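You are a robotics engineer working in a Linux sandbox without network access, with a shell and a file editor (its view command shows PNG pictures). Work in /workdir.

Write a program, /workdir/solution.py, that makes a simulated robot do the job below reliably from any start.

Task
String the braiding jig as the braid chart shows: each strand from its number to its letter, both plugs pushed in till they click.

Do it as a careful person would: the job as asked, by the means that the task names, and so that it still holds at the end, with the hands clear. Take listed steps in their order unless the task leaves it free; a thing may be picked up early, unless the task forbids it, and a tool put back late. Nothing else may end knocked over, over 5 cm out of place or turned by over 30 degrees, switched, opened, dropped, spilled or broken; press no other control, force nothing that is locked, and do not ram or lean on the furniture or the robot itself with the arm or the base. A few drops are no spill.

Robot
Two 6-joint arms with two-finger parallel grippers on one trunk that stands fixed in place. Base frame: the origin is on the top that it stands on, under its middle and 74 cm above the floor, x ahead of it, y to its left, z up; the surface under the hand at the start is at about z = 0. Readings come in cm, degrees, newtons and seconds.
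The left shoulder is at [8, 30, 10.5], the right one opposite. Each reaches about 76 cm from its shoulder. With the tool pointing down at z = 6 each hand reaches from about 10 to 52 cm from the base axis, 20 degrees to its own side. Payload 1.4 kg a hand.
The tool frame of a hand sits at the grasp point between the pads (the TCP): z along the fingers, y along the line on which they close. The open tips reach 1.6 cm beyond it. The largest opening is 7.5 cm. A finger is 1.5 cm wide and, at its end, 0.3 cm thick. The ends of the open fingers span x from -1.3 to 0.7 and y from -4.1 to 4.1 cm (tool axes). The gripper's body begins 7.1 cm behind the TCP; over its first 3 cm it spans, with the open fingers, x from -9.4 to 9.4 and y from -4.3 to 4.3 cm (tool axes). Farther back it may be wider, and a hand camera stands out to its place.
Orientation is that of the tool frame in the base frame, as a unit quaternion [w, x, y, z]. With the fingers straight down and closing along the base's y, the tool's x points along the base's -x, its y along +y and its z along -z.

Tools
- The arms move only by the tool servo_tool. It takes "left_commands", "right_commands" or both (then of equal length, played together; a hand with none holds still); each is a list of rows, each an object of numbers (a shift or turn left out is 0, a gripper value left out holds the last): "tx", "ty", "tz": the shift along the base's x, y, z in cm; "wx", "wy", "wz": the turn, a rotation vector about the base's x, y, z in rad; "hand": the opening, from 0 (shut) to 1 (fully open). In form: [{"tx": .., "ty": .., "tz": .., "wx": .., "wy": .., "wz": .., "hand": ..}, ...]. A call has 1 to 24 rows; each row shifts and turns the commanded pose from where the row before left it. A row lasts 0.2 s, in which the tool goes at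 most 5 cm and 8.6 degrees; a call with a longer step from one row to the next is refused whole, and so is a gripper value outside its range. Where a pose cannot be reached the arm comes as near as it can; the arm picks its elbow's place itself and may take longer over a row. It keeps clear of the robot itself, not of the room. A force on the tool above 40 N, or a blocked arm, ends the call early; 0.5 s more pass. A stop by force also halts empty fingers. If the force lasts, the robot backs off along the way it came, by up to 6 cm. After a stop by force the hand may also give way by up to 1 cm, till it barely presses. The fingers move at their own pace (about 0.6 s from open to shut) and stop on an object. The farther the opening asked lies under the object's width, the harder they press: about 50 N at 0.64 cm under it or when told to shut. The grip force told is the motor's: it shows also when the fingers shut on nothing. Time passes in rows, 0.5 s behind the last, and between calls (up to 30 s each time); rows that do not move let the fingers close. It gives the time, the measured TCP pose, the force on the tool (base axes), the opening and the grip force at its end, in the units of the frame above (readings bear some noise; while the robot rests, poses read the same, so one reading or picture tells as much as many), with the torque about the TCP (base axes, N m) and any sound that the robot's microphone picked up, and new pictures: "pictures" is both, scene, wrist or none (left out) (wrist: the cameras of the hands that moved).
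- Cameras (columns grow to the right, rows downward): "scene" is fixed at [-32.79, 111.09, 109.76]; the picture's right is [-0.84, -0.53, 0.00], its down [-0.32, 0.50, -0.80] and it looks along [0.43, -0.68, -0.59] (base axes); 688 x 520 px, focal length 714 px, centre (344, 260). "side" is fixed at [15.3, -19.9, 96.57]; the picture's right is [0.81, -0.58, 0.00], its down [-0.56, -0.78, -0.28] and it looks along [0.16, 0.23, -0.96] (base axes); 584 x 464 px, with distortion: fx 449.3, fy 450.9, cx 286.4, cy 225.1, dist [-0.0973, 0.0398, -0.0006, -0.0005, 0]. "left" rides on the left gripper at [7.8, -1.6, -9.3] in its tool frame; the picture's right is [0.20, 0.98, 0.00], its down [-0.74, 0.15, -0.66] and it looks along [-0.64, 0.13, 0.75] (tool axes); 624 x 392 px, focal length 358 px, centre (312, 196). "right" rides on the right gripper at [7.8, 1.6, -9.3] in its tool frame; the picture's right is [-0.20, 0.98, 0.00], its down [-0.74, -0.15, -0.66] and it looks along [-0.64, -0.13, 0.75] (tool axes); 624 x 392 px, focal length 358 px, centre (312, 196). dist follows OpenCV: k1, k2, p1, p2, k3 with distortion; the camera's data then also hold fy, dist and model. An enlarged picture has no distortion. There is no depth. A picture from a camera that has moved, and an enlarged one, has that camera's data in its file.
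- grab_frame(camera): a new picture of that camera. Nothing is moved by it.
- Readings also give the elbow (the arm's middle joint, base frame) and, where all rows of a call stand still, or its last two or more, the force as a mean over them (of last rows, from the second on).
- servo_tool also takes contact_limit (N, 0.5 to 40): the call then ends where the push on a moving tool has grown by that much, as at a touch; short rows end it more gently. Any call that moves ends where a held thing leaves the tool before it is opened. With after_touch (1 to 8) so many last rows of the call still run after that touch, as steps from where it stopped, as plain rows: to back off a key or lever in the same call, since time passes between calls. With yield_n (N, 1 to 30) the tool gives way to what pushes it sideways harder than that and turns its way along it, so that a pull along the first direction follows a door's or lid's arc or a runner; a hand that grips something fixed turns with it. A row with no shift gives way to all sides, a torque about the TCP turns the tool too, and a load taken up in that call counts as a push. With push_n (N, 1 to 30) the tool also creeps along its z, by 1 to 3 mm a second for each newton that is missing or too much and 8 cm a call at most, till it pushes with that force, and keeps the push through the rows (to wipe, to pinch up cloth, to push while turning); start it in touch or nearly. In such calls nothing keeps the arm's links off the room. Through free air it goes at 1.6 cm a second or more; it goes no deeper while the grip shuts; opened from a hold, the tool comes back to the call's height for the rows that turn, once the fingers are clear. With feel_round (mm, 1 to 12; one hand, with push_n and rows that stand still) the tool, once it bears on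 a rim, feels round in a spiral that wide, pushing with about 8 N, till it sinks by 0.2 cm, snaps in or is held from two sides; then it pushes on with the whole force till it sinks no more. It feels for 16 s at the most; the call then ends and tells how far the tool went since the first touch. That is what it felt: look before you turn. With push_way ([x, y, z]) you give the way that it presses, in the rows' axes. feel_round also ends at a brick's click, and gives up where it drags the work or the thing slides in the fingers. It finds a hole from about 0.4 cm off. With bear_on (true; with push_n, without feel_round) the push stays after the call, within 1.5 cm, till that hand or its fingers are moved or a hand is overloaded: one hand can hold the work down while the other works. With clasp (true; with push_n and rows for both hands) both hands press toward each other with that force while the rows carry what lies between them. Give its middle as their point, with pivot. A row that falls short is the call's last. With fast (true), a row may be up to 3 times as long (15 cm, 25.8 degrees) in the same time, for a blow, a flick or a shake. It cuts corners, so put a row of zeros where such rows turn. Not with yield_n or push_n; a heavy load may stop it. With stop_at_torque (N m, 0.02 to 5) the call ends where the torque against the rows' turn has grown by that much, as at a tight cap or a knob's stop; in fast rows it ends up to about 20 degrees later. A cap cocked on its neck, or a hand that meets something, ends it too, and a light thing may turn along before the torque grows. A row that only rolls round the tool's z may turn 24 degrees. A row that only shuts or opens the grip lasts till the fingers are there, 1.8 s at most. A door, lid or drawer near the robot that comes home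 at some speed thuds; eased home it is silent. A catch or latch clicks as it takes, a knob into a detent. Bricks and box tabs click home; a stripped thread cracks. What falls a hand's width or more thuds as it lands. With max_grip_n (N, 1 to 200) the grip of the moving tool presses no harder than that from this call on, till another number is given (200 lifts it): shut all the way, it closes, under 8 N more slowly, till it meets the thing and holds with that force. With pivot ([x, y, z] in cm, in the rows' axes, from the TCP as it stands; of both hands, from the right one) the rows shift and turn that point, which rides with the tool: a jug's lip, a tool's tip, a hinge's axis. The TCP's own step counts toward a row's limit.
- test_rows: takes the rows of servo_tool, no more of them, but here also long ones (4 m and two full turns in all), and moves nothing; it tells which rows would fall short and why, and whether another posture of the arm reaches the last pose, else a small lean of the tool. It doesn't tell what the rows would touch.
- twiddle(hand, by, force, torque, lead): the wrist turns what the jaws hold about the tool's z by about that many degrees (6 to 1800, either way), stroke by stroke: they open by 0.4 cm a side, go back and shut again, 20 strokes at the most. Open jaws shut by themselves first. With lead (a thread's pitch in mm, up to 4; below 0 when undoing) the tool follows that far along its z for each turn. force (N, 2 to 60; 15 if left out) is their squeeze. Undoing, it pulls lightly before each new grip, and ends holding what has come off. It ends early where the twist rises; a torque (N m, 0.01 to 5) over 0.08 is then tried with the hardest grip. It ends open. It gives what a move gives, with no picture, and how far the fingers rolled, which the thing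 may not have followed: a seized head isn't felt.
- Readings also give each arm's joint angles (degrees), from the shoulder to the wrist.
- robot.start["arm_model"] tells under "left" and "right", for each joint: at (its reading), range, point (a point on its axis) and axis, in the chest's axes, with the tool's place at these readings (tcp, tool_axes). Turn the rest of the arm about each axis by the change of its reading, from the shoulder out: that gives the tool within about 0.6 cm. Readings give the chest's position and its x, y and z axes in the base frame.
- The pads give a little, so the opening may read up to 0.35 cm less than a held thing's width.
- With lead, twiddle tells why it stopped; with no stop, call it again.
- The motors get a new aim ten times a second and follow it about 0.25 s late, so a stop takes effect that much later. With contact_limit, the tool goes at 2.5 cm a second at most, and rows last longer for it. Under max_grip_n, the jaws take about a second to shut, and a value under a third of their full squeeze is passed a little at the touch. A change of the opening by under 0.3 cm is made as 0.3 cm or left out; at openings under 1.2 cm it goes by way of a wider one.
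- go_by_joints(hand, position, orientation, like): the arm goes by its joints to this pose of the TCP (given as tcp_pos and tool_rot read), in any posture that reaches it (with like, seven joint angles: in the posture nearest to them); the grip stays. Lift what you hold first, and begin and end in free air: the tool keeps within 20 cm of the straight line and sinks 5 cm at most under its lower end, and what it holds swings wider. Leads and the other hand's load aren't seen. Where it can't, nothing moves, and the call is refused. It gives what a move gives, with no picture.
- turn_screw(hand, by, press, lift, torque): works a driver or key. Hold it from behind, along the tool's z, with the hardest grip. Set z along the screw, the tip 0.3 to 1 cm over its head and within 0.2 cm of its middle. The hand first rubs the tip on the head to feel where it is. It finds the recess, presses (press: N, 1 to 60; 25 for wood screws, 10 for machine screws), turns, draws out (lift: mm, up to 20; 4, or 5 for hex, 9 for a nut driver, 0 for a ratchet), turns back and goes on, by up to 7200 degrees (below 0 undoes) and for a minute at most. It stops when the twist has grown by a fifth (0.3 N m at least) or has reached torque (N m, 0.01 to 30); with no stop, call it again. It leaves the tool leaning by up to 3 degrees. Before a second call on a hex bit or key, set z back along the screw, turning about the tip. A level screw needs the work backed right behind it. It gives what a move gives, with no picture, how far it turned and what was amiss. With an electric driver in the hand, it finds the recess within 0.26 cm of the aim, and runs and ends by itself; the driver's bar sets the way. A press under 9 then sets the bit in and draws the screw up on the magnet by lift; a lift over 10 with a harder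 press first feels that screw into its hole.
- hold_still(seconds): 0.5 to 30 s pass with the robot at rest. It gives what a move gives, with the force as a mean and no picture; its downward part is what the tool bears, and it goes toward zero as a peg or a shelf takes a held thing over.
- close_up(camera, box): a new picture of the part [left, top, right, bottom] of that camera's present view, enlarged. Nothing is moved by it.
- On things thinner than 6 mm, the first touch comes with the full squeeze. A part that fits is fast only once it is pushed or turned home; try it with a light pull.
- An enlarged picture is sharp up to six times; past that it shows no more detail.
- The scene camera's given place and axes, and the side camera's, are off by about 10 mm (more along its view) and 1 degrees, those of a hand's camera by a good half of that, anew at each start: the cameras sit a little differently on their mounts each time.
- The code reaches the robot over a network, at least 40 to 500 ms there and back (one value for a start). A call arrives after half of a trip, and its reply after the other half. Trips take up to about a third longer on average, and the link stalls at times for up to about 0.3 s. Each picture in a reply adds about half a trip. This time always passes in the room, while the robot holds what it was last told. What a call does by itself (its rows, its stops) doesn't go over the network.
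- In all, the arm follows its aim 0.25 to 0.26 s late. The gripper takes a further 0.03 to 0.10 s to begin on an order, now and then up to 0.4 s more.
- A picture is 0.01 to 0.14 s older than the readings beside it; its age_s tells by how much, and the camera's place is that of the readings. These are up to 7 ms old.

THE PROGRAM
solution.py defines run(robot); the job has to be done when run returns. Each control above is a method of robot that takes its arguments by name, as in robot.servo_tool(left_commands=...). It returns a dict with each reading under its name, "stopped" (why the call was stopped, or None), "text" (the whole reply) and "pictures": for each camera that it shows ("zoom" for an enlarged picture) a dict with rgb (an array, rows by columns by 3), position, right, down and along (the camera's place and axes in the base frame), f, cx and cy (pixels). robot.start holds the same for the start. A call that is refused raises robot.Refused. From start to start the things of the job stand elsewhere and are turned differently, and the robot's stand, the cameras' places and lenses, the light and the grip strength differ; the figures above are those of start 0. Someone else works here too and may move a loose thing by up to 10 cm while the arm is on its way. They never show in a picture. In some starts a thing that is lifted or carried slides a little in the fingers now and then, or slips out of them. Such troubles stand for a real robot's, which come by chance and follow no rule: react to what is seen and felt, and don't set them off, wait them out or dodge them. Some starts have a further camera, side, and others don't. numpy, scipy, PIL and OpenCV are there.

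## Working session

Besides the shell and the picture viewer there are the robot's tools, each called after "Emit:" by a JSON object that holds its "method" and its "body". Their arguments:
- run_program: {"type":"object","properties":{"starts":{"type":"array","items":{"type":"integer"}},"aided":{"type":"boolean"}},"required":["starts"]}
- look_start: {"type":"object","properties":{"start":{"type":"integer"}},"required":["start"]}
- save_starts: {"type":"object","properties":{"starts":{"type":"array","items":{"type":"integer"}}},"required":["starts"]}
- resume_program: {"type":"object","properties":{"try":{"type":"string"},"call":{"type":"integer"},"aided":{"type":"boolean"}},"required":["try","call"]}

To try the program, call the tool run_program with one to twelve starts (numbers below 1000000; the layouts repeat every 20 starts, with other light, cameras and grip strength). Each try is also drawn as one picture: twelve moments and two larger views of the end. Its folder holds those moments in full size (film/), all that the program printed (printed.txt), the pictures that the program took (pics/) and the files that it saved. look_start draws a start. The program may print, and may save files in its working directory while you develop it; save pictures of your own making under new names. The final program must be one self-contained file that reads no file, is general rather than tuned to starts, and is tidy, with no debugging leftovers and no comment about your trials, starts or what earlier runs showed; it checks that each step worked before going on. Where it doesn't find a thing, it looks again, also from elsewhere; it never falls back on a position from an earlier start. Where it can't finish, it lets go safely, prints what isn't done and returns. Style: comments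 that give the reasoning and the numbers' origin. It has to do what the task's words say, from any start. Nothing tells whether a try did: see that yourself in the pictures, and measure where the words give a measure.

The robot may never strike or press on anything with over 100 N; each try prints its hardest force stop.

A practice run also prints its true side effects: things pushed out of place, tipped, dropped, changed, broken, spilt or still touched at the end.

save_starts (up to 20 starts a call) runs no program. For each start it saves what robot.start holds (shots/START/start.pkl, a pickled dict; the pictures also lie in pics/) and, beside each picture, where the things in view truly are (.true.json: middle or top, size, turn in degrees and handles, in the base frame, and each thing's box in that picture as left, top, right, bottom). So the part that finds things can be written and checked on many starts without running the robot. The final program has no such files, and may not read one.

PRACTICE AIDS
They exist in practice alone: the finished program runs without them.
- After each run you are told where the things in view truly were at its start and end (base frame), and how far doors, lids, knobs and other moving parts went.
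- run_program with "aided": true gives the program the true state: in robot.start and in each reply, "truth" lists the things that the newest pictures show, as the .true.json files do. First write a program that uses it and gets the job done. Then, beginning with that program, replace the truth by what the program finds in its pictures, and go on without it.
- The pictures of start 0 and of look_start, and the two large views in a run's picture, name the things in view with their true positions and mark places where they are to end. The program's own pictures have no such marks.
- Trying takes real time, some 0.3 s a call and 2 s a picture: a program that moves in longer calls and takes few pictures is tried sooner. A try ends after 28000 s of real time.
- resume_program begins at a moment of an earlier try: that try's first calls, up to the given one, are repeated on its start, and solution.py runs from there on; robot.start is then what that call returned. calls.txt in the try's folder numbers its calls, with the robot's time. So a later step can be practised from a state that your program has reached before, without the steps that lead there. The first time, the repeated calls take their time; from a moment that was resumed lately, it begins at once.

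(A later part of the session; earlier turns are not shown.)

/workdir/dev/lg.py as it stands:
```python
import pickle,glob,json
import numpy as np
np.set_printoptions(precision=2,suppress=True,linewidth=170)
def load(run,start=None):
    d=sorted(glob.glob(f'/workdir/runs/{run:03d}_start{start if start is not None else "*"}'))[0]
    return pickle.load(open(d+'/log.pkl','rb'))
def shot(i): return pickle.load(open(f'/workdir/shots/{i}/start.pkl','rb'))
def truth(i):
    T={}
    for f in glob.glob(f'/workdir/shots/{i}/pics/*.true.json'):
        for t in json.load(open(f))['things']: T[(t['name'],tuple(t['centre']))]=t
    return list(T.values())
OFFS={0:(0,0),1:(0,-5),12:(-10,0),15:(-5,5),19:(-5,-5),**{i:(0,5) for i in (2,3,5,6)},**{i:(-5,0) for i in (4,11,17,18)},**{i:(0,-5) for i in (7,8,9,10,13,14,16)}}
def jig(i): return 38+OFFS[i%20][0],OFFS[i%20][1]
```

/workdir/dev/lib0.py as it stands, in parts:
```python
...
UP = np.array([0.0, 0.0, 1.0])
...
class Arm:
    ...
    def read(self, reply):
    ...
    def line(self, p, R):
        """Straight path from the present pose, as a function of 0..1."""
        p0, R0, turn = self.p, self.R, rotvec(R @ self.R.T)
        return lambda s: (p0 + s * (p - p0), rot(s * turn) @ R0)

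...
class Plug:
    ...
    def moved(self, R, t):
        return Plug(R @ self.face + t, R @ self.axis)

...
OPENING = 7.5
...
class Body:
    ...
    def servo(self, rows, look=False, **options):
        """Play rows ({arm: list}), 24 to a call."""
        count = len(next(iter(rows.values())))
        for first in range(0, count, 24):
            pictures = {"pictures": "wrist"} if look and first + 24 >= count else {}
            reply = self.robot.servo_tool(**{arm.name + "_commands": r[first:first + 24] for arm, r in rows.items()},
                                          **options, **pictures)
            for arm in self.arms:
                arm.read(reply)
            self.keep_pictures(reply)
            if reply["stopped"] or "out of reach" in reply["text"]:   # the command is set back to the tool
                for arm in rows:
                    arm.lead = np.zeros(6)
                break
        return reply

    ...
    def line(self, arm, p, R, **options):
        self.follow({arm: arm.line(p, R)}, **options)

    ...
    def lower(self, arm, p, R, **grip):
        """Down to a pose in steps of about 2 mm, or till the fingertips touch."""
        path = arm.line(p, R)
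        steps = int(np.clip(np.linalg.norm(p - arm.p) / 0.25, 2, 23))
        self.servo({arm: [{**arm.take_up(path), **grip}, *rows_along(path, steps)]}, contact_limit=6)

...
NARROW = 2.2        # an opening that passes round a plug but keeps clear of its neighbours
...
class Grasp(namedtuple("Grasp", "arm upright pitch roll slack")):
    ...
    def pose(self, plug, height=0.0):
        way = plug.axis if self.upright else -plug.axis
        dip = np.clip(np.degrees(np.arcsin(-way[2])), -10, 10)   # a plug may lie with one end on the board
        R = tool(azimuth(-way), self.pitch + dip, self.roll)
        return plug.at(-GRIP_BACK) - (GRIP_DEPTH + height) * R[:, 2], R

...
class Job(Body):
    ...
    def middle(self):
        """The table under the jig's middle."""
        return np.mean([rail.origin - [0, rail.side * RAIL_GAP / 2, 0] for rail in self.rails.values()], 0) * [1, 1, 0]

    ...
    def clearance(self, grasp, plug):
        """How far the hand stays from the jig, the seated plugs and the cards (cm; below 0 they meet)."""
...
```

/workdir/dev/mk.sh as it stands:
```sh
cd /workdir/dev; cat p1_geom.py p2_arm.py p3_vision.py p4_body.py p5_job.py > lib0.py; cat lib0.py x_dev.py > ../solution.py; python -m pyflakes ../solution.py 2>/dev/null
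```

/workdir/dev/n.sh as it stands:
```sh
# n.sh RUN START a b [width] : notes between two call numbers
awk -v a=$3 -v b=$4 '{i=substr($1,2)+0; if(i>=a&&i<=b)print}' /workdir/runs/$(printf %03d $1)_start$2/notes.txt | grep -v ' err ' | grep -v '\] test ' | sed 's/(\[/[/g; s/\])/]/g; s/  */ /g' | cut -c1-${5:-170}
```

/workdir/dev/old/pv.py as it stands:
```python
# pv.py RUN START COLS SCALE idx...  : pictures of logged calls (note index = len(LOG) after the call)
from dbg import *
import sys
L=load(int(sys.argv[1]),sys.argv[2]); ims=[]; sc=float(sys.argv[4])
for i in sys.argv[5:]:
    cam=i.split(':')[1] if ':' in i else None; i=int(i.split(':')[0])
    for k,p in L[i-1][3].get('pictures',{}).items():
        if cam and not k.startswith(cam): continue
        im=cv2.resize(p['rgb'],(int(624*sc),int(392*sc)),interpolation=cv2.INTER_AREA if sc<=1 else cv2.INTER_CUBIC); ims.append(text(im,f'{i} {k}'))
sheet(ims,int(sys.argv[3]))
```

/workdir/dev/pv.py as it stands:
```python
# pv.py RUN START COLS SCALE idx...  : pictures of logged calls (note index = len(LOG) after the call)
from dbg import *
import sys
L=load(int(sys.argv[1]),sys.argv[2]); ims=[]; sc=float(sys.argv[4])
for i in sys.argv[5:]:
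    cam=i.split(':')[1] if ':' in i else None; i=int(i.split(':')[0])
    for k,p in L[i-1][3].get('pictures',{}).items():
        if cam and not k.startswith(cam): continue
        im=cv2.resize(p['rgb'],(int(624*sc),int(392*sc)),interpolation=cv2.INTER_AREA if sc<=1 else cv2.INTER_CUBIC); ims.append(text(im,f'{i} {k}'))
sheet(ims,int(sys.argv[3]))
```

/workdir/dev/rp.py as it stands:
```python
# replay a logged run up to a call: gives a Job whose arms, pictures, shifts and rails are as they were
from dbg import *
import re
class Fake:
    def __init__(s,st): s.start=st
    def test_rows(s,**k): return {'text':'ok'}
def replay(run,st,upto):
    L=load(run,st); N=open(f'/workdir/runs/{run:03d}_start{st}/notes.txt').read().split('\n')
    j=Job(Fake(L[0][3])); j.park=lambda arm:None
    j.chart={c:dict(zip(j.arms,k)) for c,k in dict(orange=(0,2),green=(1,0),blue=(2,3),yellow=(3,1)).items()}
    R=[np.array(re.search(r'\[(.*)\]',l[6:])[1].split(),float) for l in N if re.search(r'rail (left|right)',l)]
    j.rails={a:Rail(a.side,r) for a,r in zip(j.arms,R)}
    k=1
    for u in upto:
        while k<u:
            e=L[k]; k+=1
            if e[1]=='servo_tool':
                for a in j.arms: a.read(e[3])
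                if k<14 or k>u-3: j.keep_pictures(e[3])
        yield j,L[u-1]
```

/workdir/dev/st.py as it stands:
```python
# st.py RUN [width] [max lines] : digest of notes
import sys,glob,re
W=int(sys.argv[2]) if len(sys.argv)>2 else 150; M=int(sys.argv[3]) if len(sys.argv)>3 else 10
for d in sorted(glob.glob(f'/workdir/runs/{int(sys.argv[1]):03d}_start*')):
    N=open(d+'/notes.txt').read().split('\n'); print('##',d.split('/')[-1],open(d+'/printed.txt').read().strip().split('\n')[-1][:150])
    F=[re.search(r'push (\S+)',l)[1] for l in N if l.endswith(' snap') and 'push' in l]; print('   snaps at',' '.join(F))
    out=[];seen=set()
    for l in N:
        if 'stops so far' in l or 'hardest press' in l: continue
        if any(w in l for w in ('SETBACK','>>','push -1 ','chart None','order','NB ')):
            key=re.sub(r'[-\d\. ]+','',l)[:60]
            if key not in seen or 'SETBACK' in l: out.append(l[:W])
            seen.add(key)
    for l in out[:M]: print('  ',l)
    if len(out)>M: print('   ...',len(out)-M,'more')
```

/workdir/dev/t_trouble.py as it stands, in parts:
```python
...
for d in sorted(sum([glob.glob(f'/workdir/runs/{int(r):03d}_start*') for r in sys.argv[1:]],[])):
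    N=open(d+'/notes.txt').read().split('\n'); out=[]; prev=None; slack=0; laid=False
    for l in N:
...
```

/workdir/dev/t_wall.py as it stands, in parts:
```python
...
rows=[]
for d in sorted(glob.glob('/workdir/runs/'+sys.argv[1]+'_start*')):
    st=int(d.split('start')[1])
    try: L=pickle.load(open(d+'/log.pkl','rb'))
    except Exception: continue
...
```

```bash
cd /workdir/dev; python st.py 28 150 7 | grep -v "order\|snaps"; python t_wall.py 028 8
```

```text
## 028_start66 seated 8 {'blue': 3, 'yellow': 2, 'orange': 2, 'green': 2}
   [62] NB lay blue [13.   30.84  0.65] 6
   [274]   push -1 [-0.64  0.93  0.16] [-4.13  0.72  0.18] [-1.87, -2.24, -0.58] None
## 028_start70 seated 8 {'blue': 2, 'yellow': 2, 'orange': 2, 'green': 2}
## 028_start73 seated 8 {'blue': 3, 'yellow': 2, 'orange': 2, 'green': 2}
   [58] NB lay blue [-15.67  -3.62   0.65] -134
## 028_start74 seated 8 {'blue': 3, 'yellow': 2, 'orange': 2, 'green': 3}
   [28] NB lay blue [13.28 35.49  0.65] 0
   [261] NB lay green [ 12.95 -25.02   0.65] 0
## 028_start75 seated 8 {'orange': 2, 'blue': 4, 'yellow': 3, 'green': 2}
   [115] NB lay blue [-4.49 24.75  0.65] -180
   [276] NB lay yellow [-14.8   -1.87   0.65] -125
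## 028_start76 seated 8 {'blue': 2, 'yellow': 2, 'orange': 2, 'green': 2}
## 028_start77 seated 8 {'orange': 2, 'blue': 4, 'yellow': 2, 'green': 2}
   [2]    >> ['head pan, tilt: [-15.5, 66.5]']
   [115] SETBACK Setback("something is in the fingers' way to the blue strand")
   [137] NB lay blue [-16.57   0.31   0.65] -144
## 028_start78 seated 8 {'blue': 2, 'yellow': 2, 'orange': 3, 'green': 3}
   [183] NB lay orange [17.82 31.64  0.65] 3
   [285] NB lay green [ 17.94 -30.67   0.65] 0
## 028_start82 seated 8 {'blue': 3, 'yellow': 2, 'orange': 2, 'green': 2}
   [2]    >> ['head pan, tilt: [2.3, 59.3]']
   [58] NB lay blue [-15.24  -3.12   0.65] -133
## 028_start83 seated 8 {'orange': 2, 'blue': 4, 'yellow': 2, 'green': 2}
   [123] SETBACK Setback("something is in the fingers' way to the blue strand")
   [144] NB lay blue [-15.33  -3.27   0.65] -134
## 028_start85 seated 8 {'blue': 3, 'yellow': 2, 'orange': 2, 'green': 2}
   [56] NB lay blue [-16.31  -4.27   0.65] -133
## 028_start86 seated 8 {'blue': 4, 'yellow': 2, 'orange': 2, 'green': 2}
   [62] NB lay blue [12.98 30.77  0.65] 6
   [120] SETBACK Setback('the blue plug sits badly in the fingers')
   [155]   push -1 [-0.16  0.31  0.09] [-3.65  0.7  -0.35] [0.07, -5.74, -2.15] None
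## elbow-side
   1.9 028_start75 right 11 1.0 [ 26.5 -10.2  24.4]
   2.2 028_start82 right 228 1.0 [ 20.5 -16.5  29.2]
   2.7 028_start66 right 260 1.0 [ 21.1 -16.6  29.1]
   2.9 028_start86 right 308 1.0 [ 21.3 -16.9  29.5]
   2.9 028_start75 right 310 1.0 [ 15.4 -18.2   9.2]
   2.9 028_start83 right 248 1.0 [ 21.3 -17.6  29.3]
   3.0 028_start66 right 248 1.0 [ 10.4 -14.6   9.6]
   3.1 028_start75 right 323 1.0 [ 21.8 -18.4  29.2]
## wrist-side
   6.5 028_start75 right 254 1.0 [ 24. -28.  13.]
   6.7 028_start85 right 1 1.0 [ 24.  -28.1  12.9]
   6.7 028_start66 right 1 1.0 [ 24.2 -28.2  13.1]
   6.7 028_start86 right 1 1.0 [ 24.1 -28.1  13.1]
## hand-side
   4.5 028_start83 right 8 0.5 [ 26.  -30.8  13.5]
   4.6 028_start86 right 8 0.5 [ 26.  -30.8  13.5]
   4.6 028_start66 right 8 0.5 [ 26.  -30.8  13.5]
   4.6 028_start82 right 8 0.5 [ 26.  -30.7  13.5]
## front
   3.5 028_start78 right 292 0.83 [ 49.4 -30.1   4.4]
   3.6 028_start78 left 190 0.67 [49.2 32.6  3.9]
   8.5 028_start74 right 268 0.83 [ 49.2 -30.2   4.4]
   8.8 028_start86 left 69 0.67 [49.1 34.6  4.2]
```

```bash
cd /workdir/dev; sh n.sh 28 66 262 292 130; echo; sh n.sh 28 86 108 172 130; echo; sh n.sh 28 83 108 146 130
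```

```text
[264] rail (8, [38.43, -7.27, 3.22], [-5.33, 4.37, 1.76])
[267] held 0.99 [1.59 0.02 1.08] [1. 0. 0.01] 1.59 1.07
[268] rail (4, [38.93, -6.92, 3.71], [-5.41, 4.38, 1.8 ])
[269] gap 0.1 [-0.04 0.04 0.37]
[270] push 6 [ 0.03 -0.4 0.01] [ 0.54 -0.85 0.44] [-0.85, 8.51, 0.37] None
[271] push 12 [ 0.13 -0.56 0.18] [ 0.84 -0.14 -0.13] [-1.87, 11.78, -2.68] None
[272] push 16 [ 0.2 -0.67 0.24] [ 0.38 -0. -0.36] [-1.9, 15.42, -3.05] None
[273] push 19 [ 0.67 0.91 -0.22] [ 4.85 -0.13 -0.09] [-3.11, 17.92, -2.86] None
[274] push -1 [-0.64 0.93 0.16] [-4.13 0.72 0.18] [-1.87, -2.24, -0.58] None
[275] push -4 [-0.55 2.83 -0.58] [2.41 0.12 0.9 ] [2.1, 1.53, 0.51] None
[279] held 0.86 [ 1.62 -0.04 1.14] [1. 0. 0.01] 1.62 1.11
[280] rail (3, [38.89, -6.94, 3.8 ], [-5.5 , 4.53, 1.71])
[281] gap 0.1 [-0.09 0.08 0.07]
[282] push 6 [ 0.01 -0.68 -0.06] [-0. -0.49 0.11] [-0.08, 8.1, -0.44] None
[283] push 12 [ 0.11 -1.05 0. ] [-0.37 -0.43 -0.27] [-1.03, 12.04, -2.85] None
[284] push 16 [ 0.14 -1.59 0.07] [-0.91 0.27 -0.62] [-1.45, 13.8, -5.51] snap
[291] == green 21 left True 0 0 0 [-13.07 4.09 0.32] 166 1.1 
[292] look [([ 0.04, 0.51, -0. ], -3)]

[108] hover 3.2 0.99 [1.5 0.17 4.38] [ 0.99 0.04 -0.11] [23.76 -7.05 0.41]
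[110] hover 1.8 0.93 [0.62 0.28 2.28] [1. 0.02 0.03] [23.84 -6.76 0.55]
[111] touch [1.08 0.17 1.38] [1. 0.02 0.02] [-0.47 0.14 1.36] [1.5 1. 1.3]
[112] touch [0.95 0.14 1.4 ] [1. 0.02 0.02] [-0.59 0.11 1.38] [-0.1 0. -0.1]
[113] width 1.19
[114] held 0.96 [ 1.06 -0.04 1.19] [ 1. -0.01 0.03] 1.06 1.16
[117] rail (8, [38.6 , -7.26, 2.73], [-5.34, 3.63, 2.42])
[120] held 0.91 [ 0.96 -0.09 1.22] [ 1. -0.01 0.02] 0.96 1.2
[120] SETBACK Setback('the blue plug sits badly in the fingers')
[123] NB lay blue [-19.06 -7.38 0.65] -131
[130] == blue 21 right True 0 0 0 [-19.06 -7.38 0.65] -131 4.0 
[131] look [([ 2.99, 0.52, -0.29], -7)]
[132] == blue 22 right True 0 0 0 [-16.07 -6.86 0.36] -137 2.9 
[134] hover 3.2 0.98 [0.62 0.12 5.04] [1. 0.01 0.06] [22.42 -1.87 -0.55]
[136] hover 1.8 0.87 [1.3 0.14 2.79] [ 1. -0. 0.05] [22.55 -1.69 -0.45]
[137] touch [ 1.39 -0.02 1.71] [1. 0.01 0.05] [-0.16 -0.03 1.63] [-0.2 0. 0.8]
[138] touch [ 1.4 -0.02 1.71] [1. 0. 0.05] [-0.15 -0.03 1.63] [ 1.1 -0.2 0.7]
[139] width 1.19
[140] held 0.98 [ 1.76 -0.03 0.81] [ 1. -0.02 -0.07] 1.77 0.94
[143] rail (8, [38.68, -7.19, 2.64], [-5.31, 3.39, 2.4 ])
[146] held 1.0 [ 1.73 -0.08 0.92] [ 0.99 -0.05 0.12] 1.74 0.71
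[147] rail (5, [39.22, -6.49, 3.32], [-5.58, 3.34, 2.71])
[148] gap 0.1 [-0.06 0.01 -0.11]
[149] push 6 [ 0.34 -0.81 0.04] [ 0.46 -1.09 -0.31] [0.56, 8.32, -1.85] None
[150] push 12 [ 0.5 -0.98 0.16] [-0.12 -1.35 -0.36] [-0.67, 11.85, -3.98] None
[151] push 16 [ 0.53 -1.09 0.21] [ 0.29 0.41 -0.83] [-1.07, 14.64, -4.56] None
[152] push 19 [ 0.61 -1.14 0.26] [ 0.06 0.29 -0.43] [-0.4, 18.75, -3.93] None
[153] push 22 [ 0.67 -1.29 0.32] [-0.32 0.34 0. ] [-0.76, 21.35, -4.34] None
[155] push -1 [-0.16 0.31 0.09] [-3.65 0.7 -0.35] [0.07, -5.74, -2.15] None
[156] push -4 [ 0.34 3.87 -0.63] [ 6.18 -1.64 0.34] [1.04, 1.21, -0.24] None
[160] held 0.98 [ 1.71 -0.08 0.84] [ 1. -0.01 -0.05] 1.71 0.92
[161] rail (4, [39.19, -6.83, 3.02], [-5.53, 3.4 , 2.54])
[162] gap 0.1 [0.08 0.13 0.11]
[163] push 6 [-0.02 -0.66 -0.1 ] [ 0.51 -0.31 -0.09] [-0.11, 8.2, -1.34] None
[164] push 12 [ 0.11 -1.02 -0.01] [-0.12 -0.34 -0.25] [-0.25, 12.37, -3.32] None
[165] push 16 [ 0.22 -1.29 0.02] [-0.59 -0.35 -0.4 ] [-0.94, 15.31, -2.86] None
[166] push 19 [ 0.26 -1.66 0.09] [-1.17 -0.13 -0.4 ] [-0.58, 18.36, -3.84] snap
[171] == yellow 14 right True 0 0 0 [-14.77 -17.76 0.47] 166 1.6 
[172] look [([-0.42, 0.85, 0.11], 9), ([22.76, -1.27, 0.24], -171)]

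[108] push 12 [-0.38 1.26 -0.05] [ 0.6 0.41 -0.24] [0.08, -12.21, -0.78] None
[109] push 16 [-0.43 1.79 -0.02] [1.14 0.32 0.08] [0.34, -16.1, -1.49] snap
[116] == blue 170 right True 0 -18 0 [-11.4 -13.35 0.32] -127 -0.2 
[117] look [([0.69, 0.74, 0. ], 1)]
[119] == blue 152 right True 0 0 4 [-8.51 -9.46 1.76] -127 0.8 
[119] cord ([29.9 , -3.11, 1.76], [-0.6, -0.8, -0. ])
[120] cord ([29.6 , -2.85, 1.94], [-0.66, -0.75, -0. ])
[122] touch [0.05 0.82 4.79] [1. 0. 0.04] [-1.5 0.81 4.73] [-0.3 0.5 0.1]
[123] touch [0.19 0.84 4.71] [1. 0. 0.03] [-1.35 0.84 4.67] [-0.1 -0.8 -0.1]
[123] SETBACK Setback("something is in the fingers' way to the blue strand")
[128] == blue 170 right True 0 -18 0 [-11.41 -13.33 0.32] -128 -0.2 
[129] look [([0.66, 0.74, 0. ], 1)]
[131] == blue 156 left True 0 0 4 [-8.54 -9.46 1.76] -127 0.8 
[134] look [([-0.37, -1.33, -1.44], 3)]
[136] == blue 131 left True 0 0 5.5 [-8.37 -9.54 1.95] -131 0.6 
[136] cord ([30.12, -3.26, 1.95], [-0.65, -0.76, -0. ])
[137] cord ([30.06, -3.21, 1.95], [-0.63, -0.78, -0. ])
[139] touch [ 1.38 -0.16 1.24] [1. 0. 0.] [-0.17 -0.16 1.24] [-0.6 1. -0.3]
[140] touch [ 1.51 -0.08 1.25] [1. 0. 0.] [-0.04 -0.08 1.24] [-0.9 -0.4 0.3]
[141] width 0.34
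[144] NB lay blue [-15.33 -3.27 0.65] -134
```

```bash
cd /workdir/dev; python - <<'E'
from lg import *
def show(run,st,idx):
    L=load(run,st)
    for i in idx:
        e=L[i-1]; t=[l for l in e[3]['text'].split('\n') if not l.startswith(('left_','chest','clock','left joints','right_tool','right_torque','right_grip','right_elbow'))]
        print(st,i,len(e[2].get('right_commands',[])),np.sum([[r[k] for k in('tx','ty','tz')] for r in e[2].get('right_commands',[])],0),' | '.join(t)[:520])
show(28,83,[121,122,123]); show(28,77,[113,114,115]); show(28,66,[272,273,274,275])
E
```

```text
83 121 4 [ 0.69  0.9  -2.49] right_tcp_pos: [29.21, -3.81, 6.51] | right_ft_force: [-1.1, -0.1, 14.1] | right_joint angles: [48.8, 29.5, 0.0, 81.3, 70.8, 90.8, 0.5] | right joints allow a turn about the tool's z of: [120.0, -120.0]
83 122 19 [-0.1   1.25 -4.63] right_tcp_pos: [29.23, -4.27, 6.75] | right_ft_force: [-0.3, 0.5, 0.1] | right_joint angles: [48.8, 29.3, 0.0, 81.2, 71.7, 91.9, 0.1] | right joints allow a turn about the tool's z of: [120.0, -120.0] | stopped in row 2 (right hand): the force on the tool changed by as much as was asked; the commanded pose now lies on the row's line, as far along as the tool got
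83 123 21 [-0.04  1.5  -5.56] right_tcp_pos: [29.31, -4.21, 6.67] | right_ft_force: [-0.1, -0.8, -0.1] | right_joint angles: [48.8, 29.2, 0.0, 81.4, 71.3, 92.0, 0.2] | right joints allow a turn about the tool's z of: [120.0, -120.0] | stopped in row 5 (right hand): the force on the tool changed by as much as was asked; the commanded pose now lies on the row's line, as far along as the tool got
77 113 5 [ 1.4   1.38 -2.6 ] right_tcp_pos: [23.77, -9.1, 6.5] | right_ft_force: [-4.4, 0.3, 19.2] | right_joint angles: [50.6, 14.7, 0.0, 102.4, 66.3, 91.5, -0.4] | right joints allow a turn about the tool's z of: [120.0, -120.0] | head pan, tilt: [-15.5, 66.5]
77 114 21 [ 0.78  1.44 -4.74] right_tcp_pos: [23.79, -9.68, 6.77] | right_ft_force: [-0.2, -0.3, 0.1] | right_joint angles: [50.1, 14.0, 0.0, 102.8, 67.0, 91.9, -0.9] | right joints allow a turn about the tool's z of: [120.0, -120.0] | head pan, tilt: [-15.5, 66.5] | stopped in row 5 (right hand): the force on the tool changed by as much as was asked; the commanded pose now lies on the row's line, as far along as the tool got
77 115 22 [ 0.68  1.91 -5.59] right_tcp_pos: [24.05, -9.35, 6.65] | right_ft_force: [-0.2, 0.5, 0.9] | right_joint angles: [50.1, 14.0, 0.0, 102.8, 66.0, 91.9, -0.9] | right joints allow a turn about the tool's z of: [120.0, -120.0] | head pan, tilt: [-15.5, 66.5] | stopped in row 3 (right hand): the force on the tool changed by as much as was asked; the commanded pose now lies on the row's line, as far along as the tool got
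66 272 7 [-0.26 -2.14  0.78] right_tcp_pos: [44.75, -4.77, 4.65] | right_ft_force: [-1.6, 14.6, -2.2] | right_mean force: [-1.9, 15.42, -3.05] | right_joint angles: [42.1, 43.2, 0.0, 65.6, 63.1, 103.8, -51.3] | right joints allow a turn about the tool's z of: [180.0, -60.0]
66 273 7 [-0.21 -1.54  0.65] right_tcp_pos: [45.21, -3.27, 4.32] | right_ft_force: [-0.9, -0.5, -0.4] | right_mean force: [-3.11, 17.92, -2.86] | right_joint angles: [42.1, 43.6, 0.0, 64.9, 60.5, 100.5, -51.1] | right joints allow a turn about the tool's z of: [170.0, -60.0] | stops so far: 1 | stopped in row 7 (right hand): the arm was blocked; the commanded pose is now the measured one
66 274 7 [-0.31  2.68 -0.6 ] right_tcp_pos: [44.58, -2.27, 4.37] | right_ft_force: [-1.6, -2.3, -0.2] | right_mean force: [-1.87, -2.24, -0.58] | right_joint angles: [44.3, 48.1, 0.0, 57.5, 67.0, 103.4, -49.5] | right joints allow a turn about the tool's z of: [170.0, -70.0] | stops so far: 1
66 275 7 [0.06 1.96 0.34] right_tcp_pos: [44.64, -0.49, 3.81] | right_ft_force: [1.0, 1.3, 0.2] | right_mean force: [2.1, 1.53, 0.51] | right_joint angles: [44.4, 45.5, 0.0, 62.4, 59.6, 99.1, -49.4] | right joints allow a turn about the tool's z of: [170.0, -60.0] | stops so far: 1
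```

```bash
cd /workdir/dev; python pv.py 28 83 3 0.8 117 120 134 137; cat > t_x.py <<'E'
from rp import *
np.set_printoptions(precision=1,suppress=True,linewidth=200)
for run,st,idx in ((28,83,[120,121]),(28,77,[112,113])):
  for j,e in replay(run,st,idx):
    a=j.arms[1]; print(st,'p',a.p,'x',a.R[:,0],'y',a.R[:,1],'width',a.width,'middle',j.middle(),'rail',j.rails[a].origin, 'tips',[a.p+a.R@[0,s*(a.width/2+.3),1.6] for s in(-1,1)])
E
python t_x.py
```

```text
83 p [29.  -4.   6.7] x [-0.6 -0.8  0. ] y [-0.8  0.6  0. ] width 3.98 middle [37.9  5.2  0. ] rail [37.7 -5.6  3.5] tips [array([30.7, -5.4,  5.1]), array([27.1, -2.6,  5.1])]
83 p [29.2 -3.8  6.5] x [-0.7 -0.7  0. ] y [-0.7  0.7 -0. ] width 3.07 middle [37.9  5.2  0. ] rail [37.7 -5.6  3.5] tips [array([30.6, -5.1,  4.9]), array([27.8, -2.6,  4.9])]
77 p [23.4 -9.3  6.7] x [-0.5 -0.9  0.1] y [-0.9  0.5  0. ] width 3.98 middle [33.   0.3  0. ] rail [ 33.  -10.8   3.5] tips [array([ 25.3, -10.6,   5.1]), array([21.3, -8.3,  5.1])]
77 p [23.8 -9.1  6.5] x [-0.6 -0.8  0.1] y [-0.8  0.6 -0. ] width 3.06 middle [33.   0.3  0. ] rail [ 33.  -10.8   3.5] tips [array([ 25.2, -10.3,   4.9]), array([22.3, -8.1,  4.9])]
```

View /workdir/tmp/m.png

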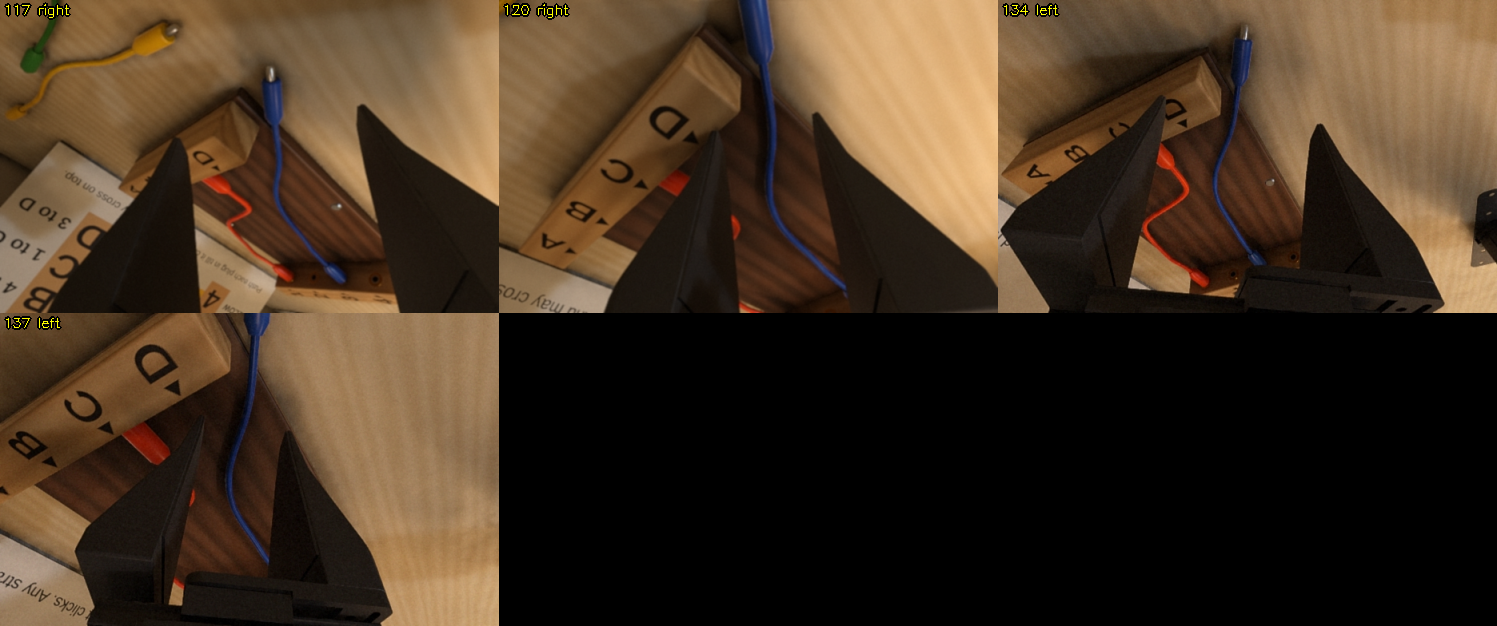

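```bash
cd /workdir/dev; cat > t_force.py <<'E'
# t_force.py glob : calls outside the pushes that end with a force, or were stopped
import glob,sys,pickle,re,numpy as np
for d in sorted(glob.glob('/workdir/runs/'+sys.argv[1]+'_start*')):
    try: L=pickle.load(open(d+'/log.pkl','rb'))
    except Exception: continue
    N=open(d+'/notes.txt').read().split('\n'); push={int(l[1:l.index(']')]) for l in N if ' push ' in l}
    out=[]
    for i,e in enumerate(L,1):
        if e[1]!='servo_tool' or i in push or i-1 in push: continue
        for n in ('left','right'):
            if n+'_commands' in e[2]:
                f=np.array(e[3][n+'_ft_force'])
                if np.linalg.norm(f)>float(sys.argv[2]) or (e[3]['stopped'] and 'contact_limit' not in e[2]):
                    out.append(f"{i}{n[0]}{'*' if 'contact_limit' in e[2] else ''}{'S' if e[3]['stopped'] else ''} {np.round(f).astype(int).tolist()} z{e[3][n+'_tcp_pos'][2]:.1f} w{e[3][n+'_gripper_width']:.1f}")
    if out: print(d.split('/')[-1],'; '.join(out[:6]))
E
python t_force.py '02[468]' 10
```

```text
026_start63 119r [-2, -2, 12] z6.5 w3.0
026_start66 286rS [0, 0, -1] z9.7 w7.5
028_start77 113r [-4, 0, 19] z6.5 w3.1
028_start83 121r [-1, 0, 14] z6.5 w3.1
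```

```bash
cd /workdir/dev; grep -n -A34 "def close_in_on_plug" p5_job.py
```

```text
354:    def close_in_on_plug(self, colour, grasp, plug):
355-        arm, lying = grasp.arm, plug.at(-1.5)[2]
356-        for height in (3.2, 1.8):
357-            self.line(arm, *grasp.pose(plug, height), step=1.5, hand=(NARROW + height / 2) / OPENING)
358-            view = self.enlarged(arm, arm.in_hand(plug).at(-1), 5)
359-            plug, share = fit_plug(view, colour, centred(view, colour, plug), loose=0.7)
360-            note("hover", height, round(share, 2), arm.in_hand(plug).face, arm.in_hand(plug).axis, plug.face)  #DBG
361-            if share < SEEN:
362-                raise Setback(f"the {colour} plug is no longer under the hand")
363-            # A plug with a side hidden seems thinner and so farther off; the arm's own error is under 1 cm.
364-            sight, rise = plug.at(-1.5) - view.pos, plug.at(-1.5)[2] - lying
365-            plug = Plug(plug.face - sight / sight[2] * (rise - np.clip(rise, -1, 1)), plug.axis)
366-        return plug
367-
368-    def close_in_on_cord(self, colour, grasp, plug):
369-        for height in (3.5, 1.8):
370-            view = self.view(grasp.arm)
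371-            cord = cord_at(strand_pixels(view, colour, self.floor(view))[1], plug.at(-GRIP_BACK), plug.axis)
372-            note("cord", cord)  #DBG
373-            if cord is None:
374-                raise Setback(f"the {colour} cord is no longer under the hand")
375-            plug = Plug(cord[0] + GRIP_BACK * cord[1], cord[1])
376-            self.line(grasp.arm, *grasp.pose(plug, height), step=1.5, hand=(NARROW + height / 2) / OPENING,
377-                      look=height > 2)
378-        return plug
379-
380-    def grip(self, colour, grasp, plug):
381-        """Close in, looking again at each height, and grip. Returns the plug's pose in the hand."""
382-        arm = grasp.arm
383-        self.tried.append((colour, plug.face, grasp))
384-        self.seen[colour] = []
385-        plug = (self.close_in_on_cord if grasp.slack else self.close_in_on_plug)(colour, grasp, plug)
386-        # The thin cord is caught only with the fingertips on the ground, so there the touch ends the way.
387-        # The joints' friction can pass for a touch: hence a second go where the hand is still high.
388-        for _ in range(2):
```

```bash
cd /workdir/dev; cp p5_job.py p5_job.v028; python - <<'E'
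s=open('p5_job.py').read()
def rep(a,b):
    global s
    assert s.count(a)==1,a
    s=s.replace(a,b)
rep('''    def close_in_on_plug(self, colour, grasp, plug):
''','''    def hover(self, grasp, plug, height, **options):
        """Over a place. The fingers stand wide so as to hide little, as far as that keeps them 1 cm off the jig."""
        room = self.clearance(grasp, plug.moved(np.eye(3), height * UP)) - 1
        opening = NARROW + np.clip(2 * room, 0, height / 2)
        self.line(grasp.arm, *grasp.pose(plug, height), step=1.5, hand=opening / OPENING, **options)

    def close_in_on_plug(self, colour, grasp, plug):
''')
rep('''            self.line(arm, *grasp.pose(plug, height), step=1.5, hand=(NARROW + height / 2) / OPENING)
''','''            self.hover(grasp, plug, height)
''')
rep('''        for height in (3.5, 1.8):
''','''        for height in (5.5, 3.5, 1.8):   # the way from the viewpoint slants, so it ends higher than the rails
''')
rep('''            self.line(grasp.arm, *grasp.pose(plug, height), step=1.5, hand=(NARROW + height / 2) / OPENING,
                      look=height > 2)
''','''            self.hover(grasp, plug, height, look=height > 2)
''')
open('p5_job.py','w').write(s)
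E
sh mk.sh; python -c "import lib0"; awk 'length>120' lib0.py | grep -v DBG
```

```text
(no output)
```

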